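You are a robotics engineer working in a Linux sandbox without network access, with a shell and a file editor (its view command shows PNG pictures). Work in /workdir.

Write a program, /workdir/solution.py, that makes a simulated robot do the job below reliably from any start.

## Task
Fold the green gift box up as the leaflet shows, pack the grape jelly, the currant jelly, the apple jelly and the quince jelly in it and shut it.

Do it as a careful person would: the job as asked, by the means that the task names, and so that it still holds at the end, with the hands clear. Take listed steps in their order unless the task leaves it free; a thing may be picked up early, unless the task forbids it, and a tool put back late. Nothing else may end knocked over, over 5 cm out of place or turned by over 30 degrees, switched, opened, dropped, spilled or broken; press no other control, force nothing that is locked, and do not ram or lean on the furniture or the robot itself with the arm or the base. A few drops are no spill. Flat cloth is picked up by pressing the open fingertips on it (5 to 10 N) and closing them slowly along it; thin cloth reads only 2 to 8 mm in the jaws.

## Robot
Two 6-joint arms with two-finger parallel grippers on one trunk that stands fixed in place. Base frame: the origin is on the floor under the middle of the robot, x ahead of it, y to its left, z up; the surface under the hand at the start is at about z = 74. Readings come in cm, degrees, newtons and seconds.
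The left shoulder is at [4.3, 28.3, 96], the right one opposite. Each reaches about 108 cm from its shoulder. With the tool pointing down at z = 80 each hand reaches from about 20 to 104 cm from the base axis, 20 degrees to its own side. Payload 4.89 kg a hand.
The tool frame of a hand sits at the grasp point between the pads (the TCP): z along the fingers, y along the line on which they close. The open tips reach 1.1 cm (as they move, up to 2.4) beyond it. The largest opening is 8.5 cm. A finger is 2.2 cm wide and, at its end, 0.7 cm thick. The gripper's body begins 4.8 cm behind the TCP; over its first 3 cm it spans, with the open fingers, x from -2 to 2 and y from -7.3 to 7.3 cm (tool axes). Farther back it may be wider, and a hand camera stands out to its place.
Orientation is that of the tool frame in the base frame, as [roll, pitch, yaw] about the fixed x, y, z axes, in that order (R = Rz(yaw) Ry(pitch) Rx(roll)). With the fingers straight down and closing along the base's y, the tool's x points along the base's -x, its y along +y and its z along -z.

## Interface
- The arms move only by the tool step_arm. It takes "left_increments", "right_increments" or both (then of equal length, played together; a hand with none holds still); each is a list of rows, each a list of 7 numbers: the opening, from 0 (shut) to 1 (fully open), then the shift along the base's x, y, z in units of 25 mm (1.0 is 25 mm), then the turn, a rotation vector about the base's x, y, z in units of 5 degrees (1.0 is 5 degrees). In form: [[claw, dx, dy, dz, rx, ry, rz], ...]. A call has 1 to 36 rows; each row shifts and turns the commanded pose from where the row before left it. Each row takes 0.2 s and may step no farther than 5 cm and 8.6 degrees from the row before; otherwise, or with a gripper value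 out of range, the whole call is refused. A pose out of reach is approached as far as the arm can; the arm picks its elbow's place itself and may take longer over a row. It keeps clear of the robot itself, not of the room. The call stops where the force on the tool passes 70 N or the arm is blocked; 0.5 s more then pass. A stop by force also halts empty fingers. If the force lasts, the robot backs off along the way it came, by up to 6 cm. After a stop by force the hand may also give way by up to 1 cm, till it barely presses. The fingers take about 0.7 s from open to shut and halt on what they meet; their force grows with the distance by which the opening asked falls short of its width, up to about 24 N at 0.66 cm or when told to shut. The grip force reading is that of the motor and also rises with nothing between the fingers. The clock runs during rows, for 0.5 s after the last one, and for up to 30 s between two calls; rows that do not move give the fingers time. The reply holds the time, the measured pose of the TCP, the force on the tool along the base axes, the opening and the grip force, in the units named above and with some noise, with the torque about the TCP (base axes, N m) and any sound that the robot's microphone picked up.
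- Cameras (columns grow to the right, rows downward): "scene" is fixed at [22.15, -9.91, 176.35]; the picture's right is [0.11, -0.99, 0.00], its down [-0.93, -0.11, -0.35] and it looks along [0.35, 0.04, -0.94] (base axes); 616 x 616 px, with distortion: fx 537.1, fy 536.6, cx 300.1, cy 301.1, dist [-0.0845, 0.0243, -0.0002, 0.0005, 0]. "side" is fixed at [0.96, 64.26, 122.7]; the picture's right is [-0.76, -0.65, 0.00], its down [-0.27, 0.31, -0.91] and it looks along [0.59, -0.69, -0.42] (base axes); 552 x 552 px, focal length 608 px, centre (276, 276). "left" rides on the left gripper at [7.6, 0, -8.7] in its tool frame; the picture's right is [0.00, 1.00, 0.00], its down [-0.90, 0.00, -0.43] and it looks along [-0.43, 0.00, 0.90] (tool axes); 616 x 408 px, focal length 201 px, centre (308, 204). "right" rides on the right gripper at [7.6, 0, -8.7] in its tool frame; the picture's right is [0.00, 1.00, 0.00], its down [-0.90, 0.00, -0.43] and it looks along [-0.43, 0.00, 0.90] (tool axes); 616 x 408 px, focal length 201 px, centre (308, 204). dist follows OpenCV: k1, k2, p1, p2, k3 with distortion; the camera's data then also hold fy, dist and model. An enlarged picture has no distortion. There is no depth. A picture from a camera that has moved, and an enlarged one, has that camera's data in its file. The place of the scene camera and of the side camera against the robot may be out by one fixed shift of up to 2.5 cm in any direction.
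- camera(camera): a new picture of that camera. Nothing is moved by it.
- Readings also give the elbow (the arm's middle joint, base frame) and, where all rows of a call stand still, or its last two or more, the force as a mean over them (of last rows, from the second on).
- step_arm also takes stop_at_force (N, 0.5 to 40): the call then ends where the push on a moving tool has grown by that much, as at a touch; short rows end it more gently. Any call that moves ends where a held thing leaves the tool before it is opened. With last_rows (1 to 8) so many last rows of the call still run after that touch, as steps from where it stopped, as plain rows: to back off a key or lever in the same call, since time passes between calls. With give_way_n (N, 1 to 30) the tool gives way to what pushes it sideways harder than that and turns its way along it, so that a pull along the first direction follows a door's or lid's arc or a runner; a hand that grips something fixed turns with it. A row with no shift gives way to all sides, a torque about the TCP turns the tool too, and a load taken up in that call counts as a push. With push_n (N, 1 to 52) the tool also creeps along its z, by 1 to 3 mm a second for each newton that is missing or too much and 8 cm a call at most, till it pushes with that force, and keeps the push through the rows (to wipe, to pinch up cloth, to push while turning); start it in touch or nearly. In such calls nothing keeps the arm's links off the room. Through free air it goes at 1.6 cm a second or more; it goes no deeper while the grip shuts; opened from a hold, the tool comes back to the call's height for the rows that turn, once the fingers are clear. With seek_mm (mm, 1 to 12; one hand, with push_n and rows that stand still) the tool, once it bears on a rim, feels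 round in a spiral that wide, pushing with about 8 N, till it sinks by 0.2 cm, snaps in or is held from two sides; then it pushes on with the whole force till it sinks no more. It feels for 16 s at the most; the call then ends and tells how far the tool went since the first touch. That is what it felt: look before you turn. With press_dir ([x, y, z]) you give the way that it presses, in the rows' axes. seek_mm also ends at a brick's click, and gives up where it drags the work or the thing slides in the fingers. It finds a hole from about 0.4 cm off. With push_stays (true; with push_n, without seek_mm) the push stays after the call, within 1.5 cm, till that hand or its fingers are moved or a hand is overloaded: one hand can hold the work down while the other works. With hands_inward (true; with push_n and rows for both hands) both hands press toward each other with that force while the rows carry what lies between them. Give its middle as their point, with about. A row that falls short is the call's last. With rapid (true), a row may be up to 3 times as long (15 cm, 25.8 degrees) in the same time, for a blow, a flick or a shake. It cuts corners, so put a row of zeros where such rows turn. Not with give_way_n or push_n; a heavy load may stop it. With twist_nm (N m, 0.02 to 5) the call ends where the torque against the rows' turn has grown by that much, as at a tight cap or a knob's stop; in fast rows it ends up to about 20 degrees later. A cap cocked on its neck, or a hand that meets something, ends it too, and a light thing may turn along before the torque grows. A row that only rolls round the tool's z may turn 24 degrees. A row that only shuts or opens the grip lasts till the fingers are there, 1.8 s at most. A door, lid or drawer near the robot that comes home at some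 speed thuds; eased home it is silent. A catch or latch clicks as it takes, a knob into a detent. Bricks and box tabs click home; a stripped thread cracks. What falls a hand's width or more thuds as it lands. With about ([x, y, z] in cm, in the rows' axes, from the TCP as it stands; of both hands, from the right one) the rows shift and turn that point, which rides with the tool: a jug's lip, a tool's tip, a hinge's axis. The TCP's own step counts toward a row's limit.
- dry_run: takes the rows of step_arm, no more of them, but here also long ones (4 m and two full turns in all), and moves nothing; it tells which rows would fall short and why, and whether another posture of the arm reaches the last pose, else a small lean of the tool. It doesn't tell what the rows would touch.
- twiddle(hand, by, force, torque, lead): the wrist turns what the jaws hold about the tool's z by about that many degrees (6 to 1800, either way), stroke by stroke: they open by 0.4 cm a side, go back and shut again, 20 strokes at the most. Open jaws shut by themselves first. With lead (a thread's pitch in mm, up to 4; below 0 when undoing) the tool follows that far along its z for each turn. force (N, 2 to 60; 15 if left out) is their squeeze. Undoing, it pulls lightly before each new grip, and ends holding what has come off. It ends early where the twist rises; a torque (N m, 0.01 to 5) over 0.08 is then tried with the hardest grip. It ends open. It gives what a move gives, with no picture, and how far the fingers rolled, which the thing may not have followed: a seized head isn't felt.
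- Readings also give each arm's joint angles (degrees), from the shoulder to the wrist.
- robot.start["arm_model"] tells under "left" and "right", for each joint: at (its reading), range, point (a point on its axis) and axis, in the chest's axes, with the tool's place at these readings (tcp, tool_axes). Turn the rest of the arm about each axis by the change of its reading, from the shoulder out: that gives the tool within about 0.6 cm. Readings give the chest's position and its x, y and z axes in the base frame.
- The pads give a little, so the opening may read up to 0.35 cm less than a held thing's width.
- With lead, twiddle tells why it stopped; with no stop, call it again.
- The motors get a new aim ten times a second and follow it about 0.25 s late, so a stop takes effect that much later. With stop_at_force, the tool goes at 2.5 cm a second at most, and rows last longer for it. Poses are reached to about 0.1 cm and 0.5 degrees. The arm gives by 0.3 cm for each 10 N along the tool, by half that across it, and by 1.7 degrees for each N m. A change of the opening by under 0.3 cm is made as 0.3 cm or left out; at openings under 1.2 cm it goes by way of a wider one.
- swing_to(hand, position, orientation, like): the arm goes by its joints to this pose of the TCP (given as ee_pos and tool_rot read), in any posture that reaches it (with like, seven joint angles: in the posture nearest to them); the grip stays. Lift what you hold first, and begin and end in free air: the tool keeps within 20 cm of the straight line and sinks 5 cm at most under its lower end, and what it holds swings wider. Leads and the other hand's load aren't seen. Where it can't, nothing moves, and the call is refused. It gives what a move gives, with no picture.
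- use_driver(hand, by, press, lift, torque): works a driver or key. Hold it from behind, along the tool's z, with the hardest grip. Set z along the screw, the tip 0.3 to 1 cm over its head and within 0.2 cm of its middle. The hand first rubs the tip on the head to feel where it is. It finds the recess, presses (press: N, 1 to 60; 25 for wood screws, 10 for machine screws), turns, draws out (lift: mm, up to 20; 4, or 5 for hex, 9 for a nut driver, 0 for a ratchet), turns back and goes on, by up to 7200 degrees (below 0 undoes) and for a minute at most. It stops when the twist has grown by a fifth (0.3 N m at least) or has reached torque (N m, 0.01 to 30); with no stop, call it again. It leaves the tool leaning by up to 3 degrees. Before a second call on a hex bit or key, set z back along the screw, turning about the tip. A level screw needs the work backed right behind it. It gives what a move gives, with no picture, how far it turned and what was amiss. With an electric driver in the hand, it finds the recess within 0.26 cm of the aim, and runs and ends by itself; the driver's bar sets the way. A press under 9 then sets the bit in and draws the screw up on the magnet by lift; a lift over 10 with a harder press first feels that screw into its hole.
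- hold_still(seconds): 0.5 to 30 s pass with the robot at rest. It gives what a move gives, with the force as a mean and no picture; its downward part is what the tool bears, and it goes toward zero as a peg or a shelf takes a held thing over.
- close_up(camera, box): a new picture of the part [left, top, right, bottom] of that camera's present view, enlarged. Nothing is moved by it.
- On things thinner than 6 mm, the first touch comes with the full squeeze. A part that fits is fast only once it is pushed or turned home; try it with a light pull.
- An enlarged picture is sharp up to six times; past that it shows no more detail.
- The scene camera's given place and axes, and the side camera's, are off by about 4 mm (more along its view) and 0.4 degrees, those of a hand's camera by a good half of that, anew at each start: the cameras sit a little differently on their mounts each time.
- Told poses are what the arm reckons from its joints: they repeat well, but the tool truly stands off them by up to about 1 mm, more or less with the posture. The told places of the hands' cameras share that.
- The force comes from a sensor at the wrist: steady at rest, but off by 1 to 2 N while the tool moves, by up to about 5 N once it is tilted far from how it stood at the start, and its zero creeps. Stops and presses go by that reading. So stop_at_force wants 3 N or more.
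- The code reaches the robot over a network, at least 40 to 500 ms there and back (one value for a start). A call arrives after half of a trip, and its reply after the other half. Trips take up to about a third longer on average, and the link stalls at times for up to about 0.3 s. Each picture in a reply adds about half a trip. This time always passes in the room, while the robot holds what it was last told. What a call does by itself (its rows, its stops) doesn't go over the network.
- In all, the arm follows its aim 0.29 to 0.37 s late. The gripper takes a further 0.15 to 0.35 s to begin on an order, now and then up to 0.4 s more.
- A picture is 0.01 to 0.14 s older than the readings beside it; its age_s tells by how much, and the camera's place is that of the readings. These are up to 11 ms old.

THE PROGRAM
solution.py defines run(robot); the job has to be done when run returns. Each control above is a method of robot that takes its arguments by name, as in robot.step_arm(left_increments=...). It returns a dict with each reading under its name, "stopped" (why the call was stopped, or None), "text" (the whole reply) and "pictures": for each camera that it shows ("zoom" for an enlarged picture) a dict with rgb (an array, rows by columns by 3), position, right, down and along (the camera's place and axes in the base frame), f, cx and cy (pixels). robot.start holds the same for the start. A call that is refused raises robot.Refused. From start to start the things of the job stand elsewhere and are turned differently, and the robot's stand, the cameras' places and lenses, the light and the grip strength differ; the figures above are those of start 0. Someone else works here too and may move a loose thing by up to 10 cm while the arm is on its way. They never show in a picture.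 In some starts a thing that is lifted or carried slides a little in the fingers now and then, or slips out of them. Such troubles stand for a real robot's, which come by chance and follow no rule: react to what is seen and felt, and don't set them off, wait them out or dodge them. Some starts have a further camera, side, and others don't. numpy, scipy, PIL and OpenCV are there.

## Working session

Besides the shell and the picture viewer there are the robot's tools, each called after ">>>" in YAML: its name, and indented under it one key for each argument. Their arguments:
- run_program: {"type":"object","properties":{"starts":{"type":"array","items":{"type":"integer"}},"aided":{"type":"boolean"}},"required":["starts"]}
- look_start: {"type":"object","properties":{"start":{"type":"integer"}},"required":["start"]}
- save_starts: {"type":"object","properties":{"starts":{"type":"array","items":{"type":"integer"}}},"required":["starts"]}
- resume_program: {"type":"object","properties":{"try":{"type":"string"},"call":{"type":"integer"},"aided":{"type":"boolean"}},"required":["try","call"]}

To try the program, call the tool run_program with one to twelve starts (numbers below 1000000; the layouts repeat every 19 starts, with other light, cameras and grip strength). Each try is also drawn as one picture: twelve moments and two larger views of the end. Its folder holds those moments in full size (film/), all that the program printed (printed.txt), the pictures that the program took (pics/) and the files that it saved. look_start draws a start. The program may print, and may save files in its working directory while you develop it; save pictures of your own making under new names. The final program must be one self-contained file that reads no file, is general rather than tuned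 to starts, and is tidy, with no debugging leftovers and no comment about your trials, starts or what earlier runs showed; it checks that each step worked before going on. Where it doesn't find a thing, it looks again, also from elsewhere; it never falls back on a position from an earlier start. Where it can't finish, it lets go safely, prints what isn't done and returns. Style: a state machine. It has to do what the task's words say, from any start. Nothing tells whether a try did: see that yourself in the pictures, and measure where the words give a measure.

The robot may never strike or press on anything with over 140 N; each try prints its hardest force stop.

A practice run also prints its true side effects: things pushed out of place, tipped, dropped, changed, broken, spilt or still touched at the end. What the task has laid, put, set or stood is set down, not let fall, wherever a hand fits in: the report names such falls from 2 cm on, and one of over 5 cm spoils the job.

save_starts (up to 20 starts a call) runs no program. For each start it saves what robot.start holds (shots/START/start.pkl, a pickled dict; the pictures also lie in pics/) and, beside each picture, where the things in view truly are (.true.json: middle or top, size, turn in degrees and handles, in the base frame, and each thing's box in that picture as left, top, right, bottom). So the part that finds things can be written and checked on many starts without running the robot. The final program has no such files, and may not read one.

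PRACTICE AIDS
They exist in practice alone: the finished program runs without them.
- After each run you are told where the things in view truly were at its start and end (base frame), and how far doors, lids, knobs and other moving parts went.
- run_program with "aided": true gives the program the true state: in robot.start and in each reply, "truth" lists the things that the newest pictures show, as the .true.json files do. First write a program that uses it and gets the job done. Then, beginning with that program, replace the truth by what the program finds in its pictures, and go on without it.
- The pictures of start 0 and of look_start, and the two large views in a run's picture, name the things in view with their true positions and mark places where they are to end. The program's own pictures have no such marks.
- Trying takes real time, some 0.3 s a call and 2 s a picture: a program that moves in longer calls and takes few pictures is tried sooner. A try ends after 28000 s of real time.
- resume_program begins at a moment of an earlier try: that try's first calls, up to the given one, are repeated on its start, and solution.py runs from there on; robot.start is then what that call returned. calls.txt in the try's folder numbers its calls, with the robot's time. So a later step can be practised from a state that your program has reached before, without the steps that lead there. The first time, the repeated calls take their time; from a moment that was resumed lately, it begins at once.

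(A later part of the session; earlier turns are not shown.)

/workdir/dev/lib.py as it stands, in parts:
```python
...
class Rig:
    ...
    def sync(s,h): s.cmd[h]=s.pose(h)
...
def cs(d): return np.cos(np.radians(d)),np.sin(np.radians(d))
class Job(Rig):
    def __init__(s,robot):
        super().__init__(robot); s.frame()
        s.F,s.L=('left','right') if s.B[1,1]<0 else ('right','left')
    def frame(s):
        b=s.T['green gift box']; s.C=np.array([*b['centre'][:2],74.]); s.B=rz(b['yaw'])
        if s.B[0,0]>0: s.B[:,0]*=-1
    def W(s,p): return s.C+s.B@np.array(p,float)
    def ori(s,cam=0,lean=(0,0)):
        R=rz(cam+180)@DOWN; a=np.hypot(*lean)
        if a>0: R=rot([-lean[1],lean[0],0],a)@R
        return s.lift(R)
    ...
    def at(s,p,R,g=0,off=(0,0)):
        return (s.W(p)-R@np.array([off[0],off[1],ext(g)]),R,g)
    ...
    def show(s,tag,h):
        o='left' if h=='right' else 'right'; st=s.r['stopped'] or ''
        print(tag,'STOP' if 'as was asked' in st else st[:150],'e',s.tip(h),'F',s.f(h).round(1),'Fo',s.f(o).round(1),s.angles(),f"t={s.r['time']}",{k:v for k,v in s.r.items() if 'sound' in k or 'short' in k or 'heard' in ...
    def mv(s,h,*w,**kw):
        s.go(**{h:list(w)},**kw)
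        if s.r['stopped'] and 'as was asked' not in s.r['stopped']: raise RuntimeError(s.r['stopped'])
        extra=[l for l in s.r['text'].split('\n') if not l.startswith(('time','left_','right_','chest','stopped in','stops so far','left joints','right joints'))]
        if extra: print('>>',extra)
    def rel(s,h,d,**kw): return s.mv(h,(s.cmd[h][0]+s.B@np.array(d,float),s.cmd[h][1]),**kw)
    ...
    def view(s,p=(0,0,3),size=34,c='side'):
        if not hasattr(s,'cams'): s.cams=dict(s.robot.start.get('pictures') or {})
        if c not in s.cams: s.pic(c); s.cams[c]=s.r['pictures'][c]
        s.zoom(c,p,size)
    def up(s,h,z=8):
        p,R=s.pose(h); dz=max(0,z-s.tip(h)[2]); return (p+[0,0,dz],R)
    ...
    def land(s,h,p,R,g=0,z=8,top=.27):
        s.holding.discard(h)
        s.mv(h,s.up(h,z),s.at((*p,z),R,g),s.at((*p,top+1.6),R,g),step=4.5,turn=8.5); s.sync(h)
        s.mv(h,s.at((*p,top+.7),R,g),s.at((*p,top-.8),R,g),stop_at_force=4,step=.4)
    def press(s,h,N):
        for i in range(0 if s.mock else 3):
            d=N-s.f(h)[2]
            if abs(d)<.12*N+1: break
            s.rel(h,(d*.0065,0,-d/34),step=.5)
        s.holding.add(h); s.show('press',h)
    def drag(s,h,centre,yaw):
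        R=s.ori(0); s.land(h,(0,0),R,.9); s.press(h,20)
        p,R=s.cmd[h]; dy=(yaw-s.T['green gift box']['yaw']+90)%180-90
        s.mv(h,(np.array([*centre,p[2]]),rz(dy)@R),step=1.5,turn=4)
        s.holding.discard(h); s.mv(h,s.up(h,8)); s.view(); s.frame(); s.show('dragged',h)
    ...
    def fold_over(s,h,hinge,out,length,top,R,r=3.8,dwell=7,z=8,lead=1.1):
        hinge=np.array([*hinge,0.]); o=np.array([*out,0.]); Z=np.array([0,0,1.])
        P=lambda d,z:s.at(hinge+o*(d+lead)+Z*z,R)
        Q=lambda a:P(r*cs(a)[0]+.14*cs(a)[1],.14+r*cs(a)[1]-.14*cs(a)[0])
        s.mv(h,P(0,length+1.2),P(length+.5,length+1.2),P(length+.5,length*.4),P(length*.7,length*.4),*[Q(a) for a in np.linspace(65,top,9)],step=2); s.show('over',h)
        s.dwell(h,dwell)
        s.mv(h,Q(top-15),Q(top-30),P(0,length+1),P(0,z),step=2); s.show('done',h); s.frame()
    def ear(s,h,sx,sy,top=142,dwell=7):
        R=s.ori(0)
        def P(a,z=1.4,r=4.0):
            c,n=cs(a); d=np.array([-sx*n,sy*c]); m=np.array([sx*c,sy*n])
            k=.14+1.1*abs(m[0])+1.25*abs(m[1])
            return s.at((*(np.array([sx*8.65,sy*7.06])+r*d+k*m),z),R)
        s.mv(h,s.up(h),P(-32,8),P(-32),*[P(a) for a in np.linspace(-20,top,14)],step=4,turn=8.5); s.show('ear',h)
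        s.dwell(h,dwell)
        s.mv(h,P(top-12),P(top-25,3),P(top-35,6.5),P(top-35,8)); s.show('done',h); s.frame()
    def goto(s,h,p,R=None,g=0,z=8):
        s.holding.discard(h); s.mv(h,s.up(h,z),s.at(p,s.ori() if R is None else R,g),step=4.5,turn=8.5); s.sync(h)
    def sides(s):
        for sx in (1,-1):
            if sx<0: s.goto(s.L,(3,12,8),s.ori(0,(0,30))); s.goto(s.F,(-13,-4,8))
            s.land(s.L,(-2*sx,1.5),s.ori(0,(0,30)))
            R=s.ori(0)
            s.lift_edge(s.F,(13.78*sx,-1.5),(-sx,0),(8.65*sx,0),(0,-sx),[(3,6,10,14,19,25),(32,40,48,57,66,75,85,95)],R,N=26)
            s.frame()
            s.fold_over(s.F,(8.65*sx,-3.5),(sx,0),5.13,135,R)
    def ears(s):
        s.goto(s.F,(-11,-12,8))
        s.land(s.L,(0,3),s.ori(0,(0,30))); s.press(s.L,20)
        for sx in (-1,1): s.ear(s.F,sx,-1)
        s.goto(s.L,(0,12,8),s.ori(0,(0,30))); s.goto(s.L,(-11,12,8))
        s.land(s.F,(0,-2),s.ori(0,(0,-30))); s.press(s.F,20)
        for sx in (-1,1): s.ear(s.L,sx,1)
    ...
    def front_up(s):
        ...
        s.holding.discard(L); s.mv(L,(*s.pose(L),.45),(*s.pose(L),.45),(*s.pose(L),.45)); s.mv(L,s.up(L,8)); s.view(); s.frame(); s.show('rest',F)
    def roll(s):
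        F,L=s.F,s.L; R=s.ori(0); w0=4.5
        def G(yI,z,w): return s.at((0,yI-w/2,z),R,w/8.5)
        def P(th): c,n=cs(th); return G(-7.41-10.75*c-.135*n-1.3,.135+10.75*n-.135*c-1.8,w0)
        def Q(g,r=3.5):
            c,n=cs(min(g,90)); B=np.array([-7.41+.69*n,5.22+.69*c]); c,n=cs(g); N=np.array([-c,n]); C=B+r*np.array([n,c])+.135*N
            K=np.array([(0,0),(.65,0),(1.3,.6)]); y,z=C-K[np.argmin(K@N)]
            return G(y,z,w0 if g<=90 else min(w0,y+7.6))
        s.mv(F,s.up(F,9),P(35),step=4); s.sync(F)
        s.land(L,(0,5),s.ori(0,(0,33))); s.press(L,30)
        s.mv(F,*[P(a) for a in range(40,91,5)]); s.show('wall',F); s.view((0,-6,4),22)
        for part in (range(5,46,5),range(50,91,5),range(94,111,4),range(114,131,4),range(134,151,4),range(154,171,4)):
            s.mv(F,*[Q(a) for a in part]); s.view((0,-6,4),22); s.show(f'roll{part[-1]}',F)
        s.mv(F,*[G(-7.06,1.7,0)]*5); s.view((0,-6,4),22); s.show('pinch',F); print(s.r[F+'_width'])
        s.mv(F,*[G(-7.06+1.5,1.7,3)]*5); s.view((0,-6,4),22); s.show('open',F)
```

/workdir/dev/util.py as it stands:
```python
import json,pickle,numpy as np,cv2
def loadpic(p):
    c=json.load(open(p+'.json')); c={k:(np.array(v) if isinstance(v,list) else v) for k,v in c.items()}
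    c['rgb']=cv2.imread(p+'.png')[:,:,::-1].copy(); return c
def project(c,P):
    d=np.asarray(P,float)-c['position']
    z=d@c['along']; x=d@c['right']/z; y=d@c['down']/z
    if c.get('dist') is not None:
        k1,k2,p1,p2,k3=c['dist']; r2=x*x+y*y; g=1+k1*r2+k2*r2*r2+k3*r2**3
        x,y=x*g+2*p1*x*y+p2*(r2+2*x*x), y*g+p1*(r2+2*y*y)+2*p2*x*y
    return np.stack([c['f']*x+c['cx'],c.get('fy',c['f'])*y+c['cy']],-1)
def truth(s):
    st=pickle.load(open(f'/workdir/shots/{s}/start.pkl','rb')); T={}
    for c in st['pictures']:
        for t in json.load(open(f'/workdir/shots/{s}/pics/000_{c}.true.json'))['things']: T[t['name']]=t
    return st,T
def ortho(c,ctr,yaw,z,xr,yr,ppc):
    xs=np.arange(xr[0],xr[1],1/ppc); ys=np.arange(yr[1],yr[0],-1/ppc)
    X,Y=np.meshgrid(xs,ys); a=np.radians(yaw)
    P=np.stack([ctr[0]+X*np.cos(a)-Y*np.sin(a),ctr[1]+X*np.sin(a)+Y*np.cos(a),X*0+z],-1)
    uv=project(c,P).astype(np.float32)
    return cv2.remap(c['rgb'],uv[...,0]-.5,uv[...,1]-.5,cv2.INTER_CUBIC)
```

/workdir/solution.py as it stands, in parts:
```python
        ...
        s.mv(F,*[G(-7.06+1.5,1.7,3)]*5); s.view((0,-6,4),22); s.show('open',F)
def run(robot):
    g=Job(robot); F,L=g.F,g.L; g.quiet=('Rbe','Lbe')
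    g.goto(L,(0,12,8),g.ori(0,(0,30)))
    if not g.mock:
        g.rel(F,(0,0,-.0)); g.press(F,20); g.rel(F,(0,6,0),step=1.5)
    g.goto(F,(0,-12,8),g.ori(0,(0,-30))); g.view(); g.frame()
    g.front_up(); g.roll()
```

View /workdir/dev/o.png

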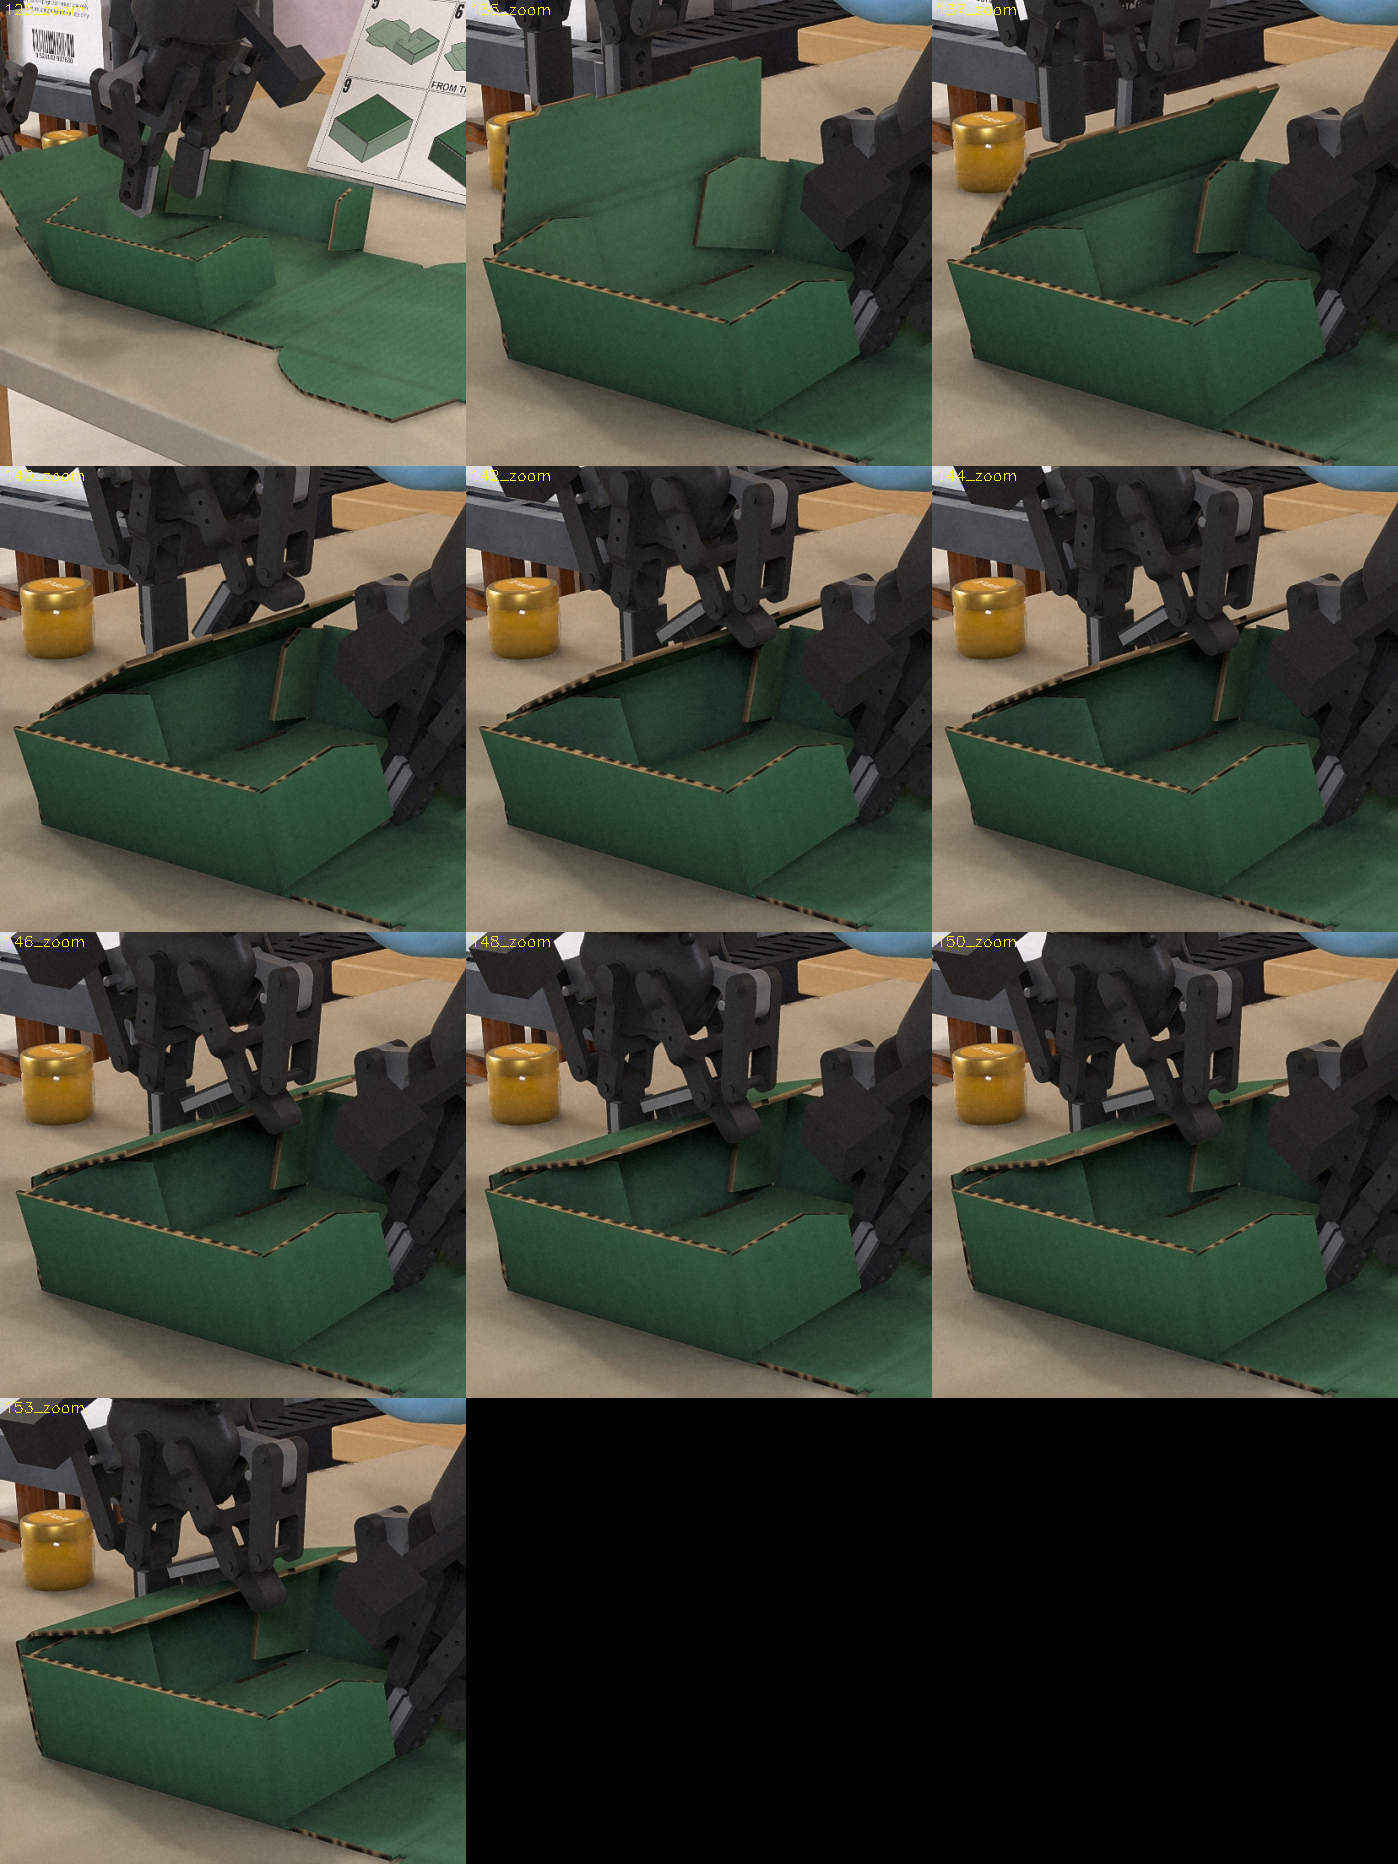

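```bash
cd /workdir && cut -c1-200 runs/011_start9/printed.txt; echo; cut -c1-170 runs/016_start9/printed.txt; head -14 runs/016_start9/calls.txt; nproc; free -g | head -2
```

```text
start None e [12.99 -3.42  3.42] F [-0.5  0.1  1.1] rad 0.8 tan -0.9 ang 65.5 [75.1, -4.6, 74.1] t=43.4
up None e [ 7.36 -3.44  3.06] F [ 2.7  0.5 -0.1] rad -1.9 tan 2.0 ang 130.6 [75.2, -4.6, 74.1] t=45.5
back None e [12.97 -3.47  3.42] F [-0.7  0.3 -0.1] rad -0.3 tan -0.6 ang 69.0 [75.2, -4.6, 74.1] t=47.4
up None e [ 7.3  -3.46  3.04] F [ 2.5 -0.8  1.1] rad -0.8 tan 2.6 ang 131.3 [75.2, -4.6, 74.1] t=49.5
dwell None e [ 7.28 -3.45  3.05] F [ 1.  -1.   1.4] rad 0.4 tan 1.6 ang 131.0 [75.2, -4.6, 74.1] t=60.2
back None e [12.92 -3.44  3.42] F [-0.9  0.1  1.1] rad 0.9 tan -1.1 ang 77.7 [75.2, -4.6, 74.1] t=62.1
up None e [ 6.74 -3.44  2.4 ] F [15.3 -2.8 11.2] rad -5.6 tan 18.1 ang 143.3 [75.2, -4.6, 74.1] t=64.2
back None e [12.93 -3.51  3.36] F [-0.2 -0.4  0.6] rad 0.6 tan -0.3 ang 80.6 [75.2, -4.6, 74.1] t=66.1
up None e [ 6.46 -3.51  2.08] F [20.  -4.8 22.3] rad -6.0 tan 29.3 ang 149.7 [75.3, -4.6, 74.1] t=68.2
back None e [12.92 -3.47  3.35] F [-1.1 -0.   0.6] rad 0.5 tan -1.2 ang 84.0 [75.3, -4.6, 74.1] t=70.1
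up None e [ 6.14 -3.5   1.39] F [17.8 -5.3 25. ] rad -8.9 tan 29.4 ang 161.4 [75.3, -4.6, 74.1] t=72.2
back None e [12.94 -3.47  3.32] F [-0.8 -0.5 -0.3] rad -0.3 tan -0.8 ang 88.1 [75.3, -4.6, 74.1] t=74.1
up None e [ 6.09 -3.47  1.38] F [18.8 -5.9 25.7] rad -9.7 tan 30.3 ang 161.6 [75.3, -4.6, 74.1] t=76.2
dwell None e [ 6.05 -3.44  1.38] F [17.9 -5.  25.4] rad -8.9 tan 29.7 ang 161.6 [75.3, -4.6, 74.1] t=81.9
back None e [12.91 -3.5   3.41] F [-0.9 -1.1  0.1] rad 0.2 tan -0.8 ang 95.8 [75.3, -4.6, 74.1] t=83.8
wait None e [12.91 -3.51  3.41] F [-1.  -1.2  0.3] rad 0.4 tan -0.9 ang 95.8 [75.3, -4.6, 74.1] t=89.5

press  e [-0.01  0.06  0.22] F [ 4.2 -3.  16.7] Fo [-0.1 -0.2 -0.2]  | [74.7, -4.5, 74.1] -177.0 t0 t=8.4 
(left the tool)
dragged  e [0.27 0.06 7.88] F [ 0.9 -0.   0. ] Fo [ 0.4 -0.  -0.1]  | [68.5, -3.1, 74.2] -178.0 t0 t=13.4 
table STOP e [15.62 -1.55 -0.01] F [-0.6 -0.7  0.4] Fo [2.  0.1 0.3]  | [68.5, -3.1, 74.1] -178.0 t0 t=24.1 
press  e [-2.    1.56  0.28] F [15.2  1.9 44.4] Fo [-0.4 -0.8 -0.1]  | [68.6, -3.1, 74.1] -178.0 t0 t=28.0 
in  e [14.75 -1.52  0.01] F [ 4.6 -0.1  1.1] Fo [14.4  1.5 44.1]  | [68.6, -3.1, 74.1] -178.0 t0 t=29.7 
in  e [14.45 -1.58  0.02] F [14.6  0.2  3.4] Fo [ 6.   1.  41.5]  | [68.9, -3.1, 74.1] -179.0 t0 t=31.4 
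in  e [14.18 -1.6   0.03] F [19.5 -4.4  4.5] Fo [ 1.2  3.2 42.6]  | [69.1, -3.2, 74.1] -179.0 t0 t=32.7 
in  e [14.1  -1.61 -0.  ] F [23.2 -4.3  5.3] Fo [-0.5  2.8 41.6]  | [69.2, -3.2, 74.1] -179.0 t0 t=34.0 
arc  e [13.75 -1.64  1.71] F [20.7 -3.6  2.7] Fo [-3.2  2.4 41.4] Rs=20 | [69.3, -3.2, 74.1] -179.0 t0 t=36.1 
arc  e [ 8.69 -1.56  4.56] F [ 2.8 -0.3  1.2] Fo [-2.9  2.3 42.1] Rs=95 | [69.3, -3.2, 74.1] -179.0 t0 t=38.6 
over  e [ 7.29 -3.47  3.05] F [ 3.1 -0.2  2.5] Fo [-2.7  1.8 41.6] Rs=132 | [69.3, -3.2, 74.1] -179.0 t0 t=43.5 
done  e [ 9.77 -3.49  7.99] F [-0.6  0.  -0.1] Fo [-2.5  2.3 42.4] Rs=78 | [69.3, -3.1, 74.1] -179.0 t0 t=54.2 
table STOP e [-15.55  -1.47   0.01] F [-0.4 -0.7  1.2] Fo [ 1.5 -0.1  0. ] Rs=78 | [69.0, -3.1, 74.2] -179.0 t0 t=67.0 
press  e [1.91 1.5  0.28] F [14.3  1.7 46.7] Fo [-0.5 -0.5  0.8] Rs=78 | [69.0, -3.1, 74.1] -179.0 t0 t=70.9 
in  e [-14.53  -1.48   0.1 ] F [-4.2 -0.1  0.4] Fo [14.1  1.5 47. ] Rs=78 | [69.0, -3.1, 74.1] -179.0 t0 t=72.6 
in  e [-14.5   -1.51   0.36] F [-21.6   2.6   0.3] Fo [14.6  1.5 47.7] Rs=78 Ls=3 | [69.0, -3.1, 74.1] -179.0 t0 t=74.3 
in  e [-14.46  -1.57   0.38] F [-25.    2.8   0.5] Fo [15.4  1.4 47.5] Rs=78 Ls=3 | [69.0, -3.1, 74.1] -179.0 t0 t=75.7 
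arc  e [-13.93  -1.59   2.31] F [-18.8   0.8   5.3] Fo [15.3  1.3 47.4] Rs=78 Ls=26 | [68.9, -3.1, 74.1] -179.0 t0 t=77.8 
arc  e [-9.23 -1.61  5.2 ] F [-3.3 -0.7 10.6] Fo [13.8  1.2 46. ] Rs=78 Ls=92 | [68.9, -3.1, 74.1] -179.0 t0 t=80.3 
over  e [-7.28 -3.58  3.11] F [-4.6 -0.3  1.4] Fo [13.4  1.2 46.6] Rs=78 Ls=132 | [69.0, -3.1, 74.1] -179.0 t0 t=85.2 
done  e [-9.79 -3.58  7.97] F [ 0.1 -0.6 -0.4] Fo [11.4  0.6 46.4] Rs=78 Ls=78 | [69.0, -3.1, 74.1] -179.0 t0 t=95.9 
sides  e [-9.69 -3.58  7.97] F [ 0.1 -0.6 -0.4] Fo [11.4  0.6 46.4] Rs=78 Ls=78 | [69.0, -3.1, 74.1] -179.0 t0 t=95.9 
press  e [0.05 3.03 0.34] F [ 5.4  0.3 18.7] Fo [-0.6  0.   0.5] Rs=78 Ls=78 | [69.0, -3.1, 74.1] -178.0 t0 t=104.2 
ear  e [-4.73 -5.    1.49] F [-0.  -1.   0.4] Fo [ 6.2  2.  18.8] Rs=78 Ls=77 Lfe=135 | [69.0, -3.2, 74.1] -178.0 t0 t=109.6 
done  e [-4.28 -7.45  8.05] F [-0.4  0.1  0.4] Fo [ 5.2  1.7 18.7] Rs=78 Ls=73 Lfe=79 | [69.0, -3.2, 74.1] -178.0 t0 t=119.4 
ear  e [ 4.77 -5.04  1.43] F [-0.5 -0.2  1.8] Fo [ 5.1  2.  18.8] Rs=80 Ls=73 Rfe=135 Lfe=79 | [69.0, -3.2, 74.1] -178.0 t0 t=124.7 
done  e [ 4.35 -7.53  8.01] F [0.2 0.3 0.2] Fo [ 4.5  1.7 18.7] Rs=73 Ls=73 Rfe=79 Lfe=79 | [69.1, -3.2, 74.1] -178.0 t0 t=134.5 
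press  e [ 0.01 -1.93  0.34] F [ 5.1 -2.3 18.5] Fo [-0.  -0.3 -0.1] Rs=73 Ls=73 Rfe=79 Lfe=79 | [69.0, -3.2, 74.1] -178.0 t0 t=147.1 
ear  e [-4.89  5.04  1.37] F [0.7 0.1 0. ] Fo [ 4.7 -2.2 18.9] Rs=73 Ls=78 Rfe=79 Lfe=79 Lbe=135 | [69.1, -3.2, 74.1] -178.0 t0 t=152.5 
done  e [-4.4  7.5  7.9] F [-0.1 -0.4 -0.4] Fo [ 4.2 -2.  18.7] Rs=73 Ls=74 Rfe=79 Lfe=79 Lbe=80 | [69.1, -3.2, 74.1] -178.0 t0 t=162.3 
ear  e [4.73 5.02 1.4 ] F [0.1 0.6 0.3] Fo [ 2.3 -1.4 18.6] Rs=80 Ls=74 Rfe=79 Lfe=79 Rbe=135 Lbe=80 | [69.1, -3.2, 74.1] -178.0 t0 t=167.6 
done  e [4.34 7.45 8.03] F [-0.  -0.5 -0.4] Fo [ 2.  -1.7 18.6] Rs=73 Ls=74 Rfe=79 Lfe=79 Rbe=79 Lbe=80 | [69.1, -3.2, 74.1] -178.0 t0 t=177.4 
ears  e [-0.04 -1.93  0.34] F [ 2.  -1.7 18.6] Fo [-0.  -0.5 -0.4] Rs=73 Ls=74 Rfe=79 Lfe=79 Rbe=79 Lbe=80 | [69.1, -3.2, 74.1] -178.0 t0 t=177.4 
1 3.0 s step_arm
2 5.0 s step_arm
3 6.2 s step_arm
4 7.3 s step_arm
5 8.4 s step_arm
6 11.0 s step_arm
7 12.3 s step_arm
8 13.4 s step_arm
9 13.6 s close_up
10 15.4 s step_arm
11 18.7 s step_arm
12 20.6 s step_arm
13 22.3 s step_arm
14 24.1 s step_arm
2
               total        used        free      shared  buff/cache   available
Mem:               3           0           3           0           0           3
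```

```bash
cd /workdir && python3 - <<'E'
s=open('dev/lib.py').read()
i=s.index("    def roll(s):")
s=s[:i]+'''    def roll(s):
        F,L=s.F,s.L; R=s.ori(90)
        def P(th): c,n=cs(th); return s.at((0,-7.41-10.75*c-.135*n-1.1,.135+10.75*n-.135*c-1.8),R)
        def Q(g,r=3.6):
            c,n=cs(min(g,90)); B=np.array([-7.41+.69*n,5.22+.69*c]); c,n=cs(g); N=np.array([-c,n]); C=B+r*np.array([n,c])+.135*N
            return s.at((0,C[0]+(-1.1 if g<85 else 1.1 if g>95 else 0),C[1]),R)
        s.mv(F,s.up(F,9),P(35),step=4); s.sync(F)
        s.land(L,(0,5),s.ori(0,(0,33))); s.press(L,30)
        s.mv(F,*[P(a) for a in range(40,91,5)]); s.show('wall',F); s.view((0,-6,4),22)
        for part in (range(5,46,5),range(50,81,5),range(100,116,5),range(120,136,5),range(140,156,5),range(160,171,5),(174,178,182),(186,)):
            s.mv(F,*[Q(a,np.interp(a,(80,150),(3.6,4.2))) for a in part]); s.view((0,-6,4),22); s.show(f'roll{part[-1]}',F)
        s.mv(F,Q(165,4.2),s.at((0,-3,7),R)); s.view((0,-6,4),22); s.show('open',F)
'''
s=s.replace("s.fold_over(s.F,(8.65*sx,-3.5),(sx,0),5.13,135,R)","s.fold_over(s.F,(8.65*sx,-3.5),(sx,0),5.13,s.TOP,R)")
s=s.replace("class Job(Rig):\n","class Job(Rig):\n    TOP=166\n")
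s=s.replace("s.mv(h,Q(top-15),Q(top-30),P(0,length+1),P(0,z),step=2)","s.mv(h,Q(top-20),Q(top-40),Q(top-60),Q(top-80),P(.7,length+1),P(0,z),step=2)")
s=s.replace("s.mv(h,P(top-12),P(top-25,3),P(top-35,6.5),P(top-35,8))","s.mv(h,P(top-15),P(top-30),P(top-45),P(top-60),P(top-75),P(top-75,8))")
open('dev/lib.py','w').write(s)
open('dev/e14.py','w').write('''def run(robot):
    g=Job(robot); F,L=g.F,g.L
    if not g.mock: g.drag(g.F,(68,-3),180)
    g.goto(g.F,(13,-4,8))
    g.sides(); g.view(); g.show('sides',g.F)
    g.ears(); g.view(); g.show('ears',g.F)
    g.goto(L,(0,12,8),g.ori(0,(0,30)))
    if not g.mock:
        g.rel(F,(0,0,-.0)); g.press(F,20); g.rel(F,(0,6,0),step=1.5)
    g.goto(F,(0,-12,8),g.ori(0,(0,-30))); g.view(); g.frame()
    g.front_up(); g.roll()
''')
E
cat dev/lib.py dev/e14.py > solution.py; python3 dev/mock.py 9 68 -3 180
```

```text
calls 72 time 205call 66: clear 1.0 ('cam', 'knuck', 3, 4) reach err 0.0 roll:207 < run:219
call 67: clear -0.2 ('cam', 'knuck', 3, 4) reach err 0.0 roll:207 < run:219
call 68: clear -0.7 ('cam', 'knuck', 3, 4) reach err 0.0 roll:207 < run:219
call 69: clear -0.6 ('cam', 'knuck', 0, 3) reach err 0.0 roll:207 < run:219
call 70: clear -0.1 ('cam', 'knuck', 0, 3) reach err 0.0 roll:207 < run:219
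call 71: clear 0.5 ('cam', 'knuck', 0, 1) reach err 0.0 roll:207 < run:219
call 72: clear -0.5 ('cam', 'knuck', 0, 3) reach err 0.0 roll:208 < run:219
```

```bash
cd /workdir && sed -i 's/F,L=s.F,s.L; R=s.ori(90)$/F,L=s.F,s.L; R=s.ori(-90)/; s/s.mv(F,s.up(F,9),P(35),step=4); s.sync(F)/s.mv(F,s.up(F,9),s.at((0,-18,9),s.ori(0)),s.at((0,-18,9),R),P(35),step=4,turn=8.5); s.sync(F)/' dev/lib.py && cat dev/lib.py dev/e14.py > solution.py; python3 dev/mock.py 9 68 -3 180; python3 - <<'E'
import sys; sys.path.insert(0,'dev')
from util import *
for n in range(19):
    st,T=truth(n); b=T['green gift box']; print(n,b['centre'][:2],b['yaw'],[ (k.split()[0],T[k].get('centre',T[k].get('top'))[:2]) for k in T if 'jelly' in k and 'goal' not in k], 'side' in st['pictures'])
E
```

```text
calls 72 time 209
0 [54.8, 1.7] 154.0 [('grape', [50.5, 34.8]), ('currant', [63.9, -33.0]), ('apple', [69.8, 30.4]), ('quince', [53.1, -34.9])] True
1 [81.8, -10.3] 33.0 [('grape', [85.4, 23.2]), ('currant', [64.3, -42.5]), ('apple', [70.6, 26.6]), ('quince', [81.4, -37.8])] True
2 [78.5, 3.1] 167.0 [('grape', [78.2, 28.8]), ('currant', [76.4, -33.8]), ('apple', [64.5, 26.9]), ('quince', [86.2, -31.6])] True
3 [74.0, 2.8] 161.0 [('grape', [62.5, 32.4]), ('currant', [60.5, -33.2]), ('apple', [79.5, 31.0]), ('quince', [77.5, -28.0])] True
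4 [69.5, -13.5] -11.0 [('grape', [61.7, 17.0]), ('currant', [76.5, -46.6]), ('apple', [79.6, 21.9]), ('quince', [84.6, -35.2])] True
5 [66.6, 6.7] 168.0 [('grape', [78.2, 27.2]), ('currant', [76.3, -39.0]), ('apple', [53.6, 32.4]), ('quince', [80.5, -25.4])] True
6 [63.9, 1.7] -169.0 [('grape', [59.6, 31.8]), ('currant', [54.8, -32.3]), ('apple', [82.9, 32.1]), ('quince', [77.7, -35.2])] True
7 [80.3, -7.1] 178.0 [('grape', [76.3, 20.8]), ('currant', [97.8, -37.5]), ('apple', [76.8, 27.9]), ('quince', [70.6, -43.0])] True
8 [68.6, 10.6] 157.0 [('grape', [69.8, 33.8]), ('currant', [69.2, -35.4]), ('apple', [87.3, 27.2]), ('quince', [76.2, -31.2])] True
9 [74.7, -4.5] -177.0 [('grape', [65.4, 17.2]), ('currant', [86.6, -45.1]), ('apple', [78.8, 20.2]), ('quince', [82.4, -37.7])] True
10 [68.7, 1.5] 148.0 [('grape', [58.2, 20.0]), ('currant', [58.3, -40.8]), ('apple', [74.7, 27.9]), ('quince', [92.3, -27.9])] True
11 [69.6, 3.4] -156.0 [('grape', [84.3, 20.5]), ('currant', [67.0, -33.1]), ('apple', [87.1, 29.7]), ('quince', [87.2, -39.0])] True
12 [74.2, -6.1] 8.0 [('grape', [81.2, 25.9]), ('currant', [68.2, -37.3]), ('apple', [88.8, 22.6]), ('quince', [87.4, -46.5])] True
13 [73.9, 6.4] 164.0 [('grape', [78.6, 40.6]), ('currant', [94.4, -14.8]), ('apple', [84.5, 39.7]), ('quince', [84.7, -21.5])] True
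14 [67.3, 1.4] -150.0 [('grape', [53.6, 31.1]), ('currant', [57.2, -17.7]), ('apple', [71.0, 36.5]), ('quince', [73.8, -28.8])] True
15 [65.7, -13.9] 24.0 [('grape', [57.8, 28.6]), ('currant', [76.3, -45.3]), ('apple', [72.3, 27.8]), ('quince', [67.6, -37.9])] True
16 [69.9, 5.2] -149.0 [('grape', [62.6, 25.8]), ('currant', [69.0, -34.5]), ('apple', [72.2, 31.1]), ('quince', [92.0, -27.2])] True
17 [65.4, -2.4] 35.0 [('grape', [56.8, 30.1]), ('currant', [86.1, -38.5]), ('apple', [76.1, 29.6]), ('quince', [66.0, -38.2])] True
18 [72.9, -10.2] 48.0 [('grape', [57.2, 24.2]), ('currant', [58.4, -41.7]), ('apple', [75.4, 17.8]), ('quince', [88.2, -51.5])] True
```

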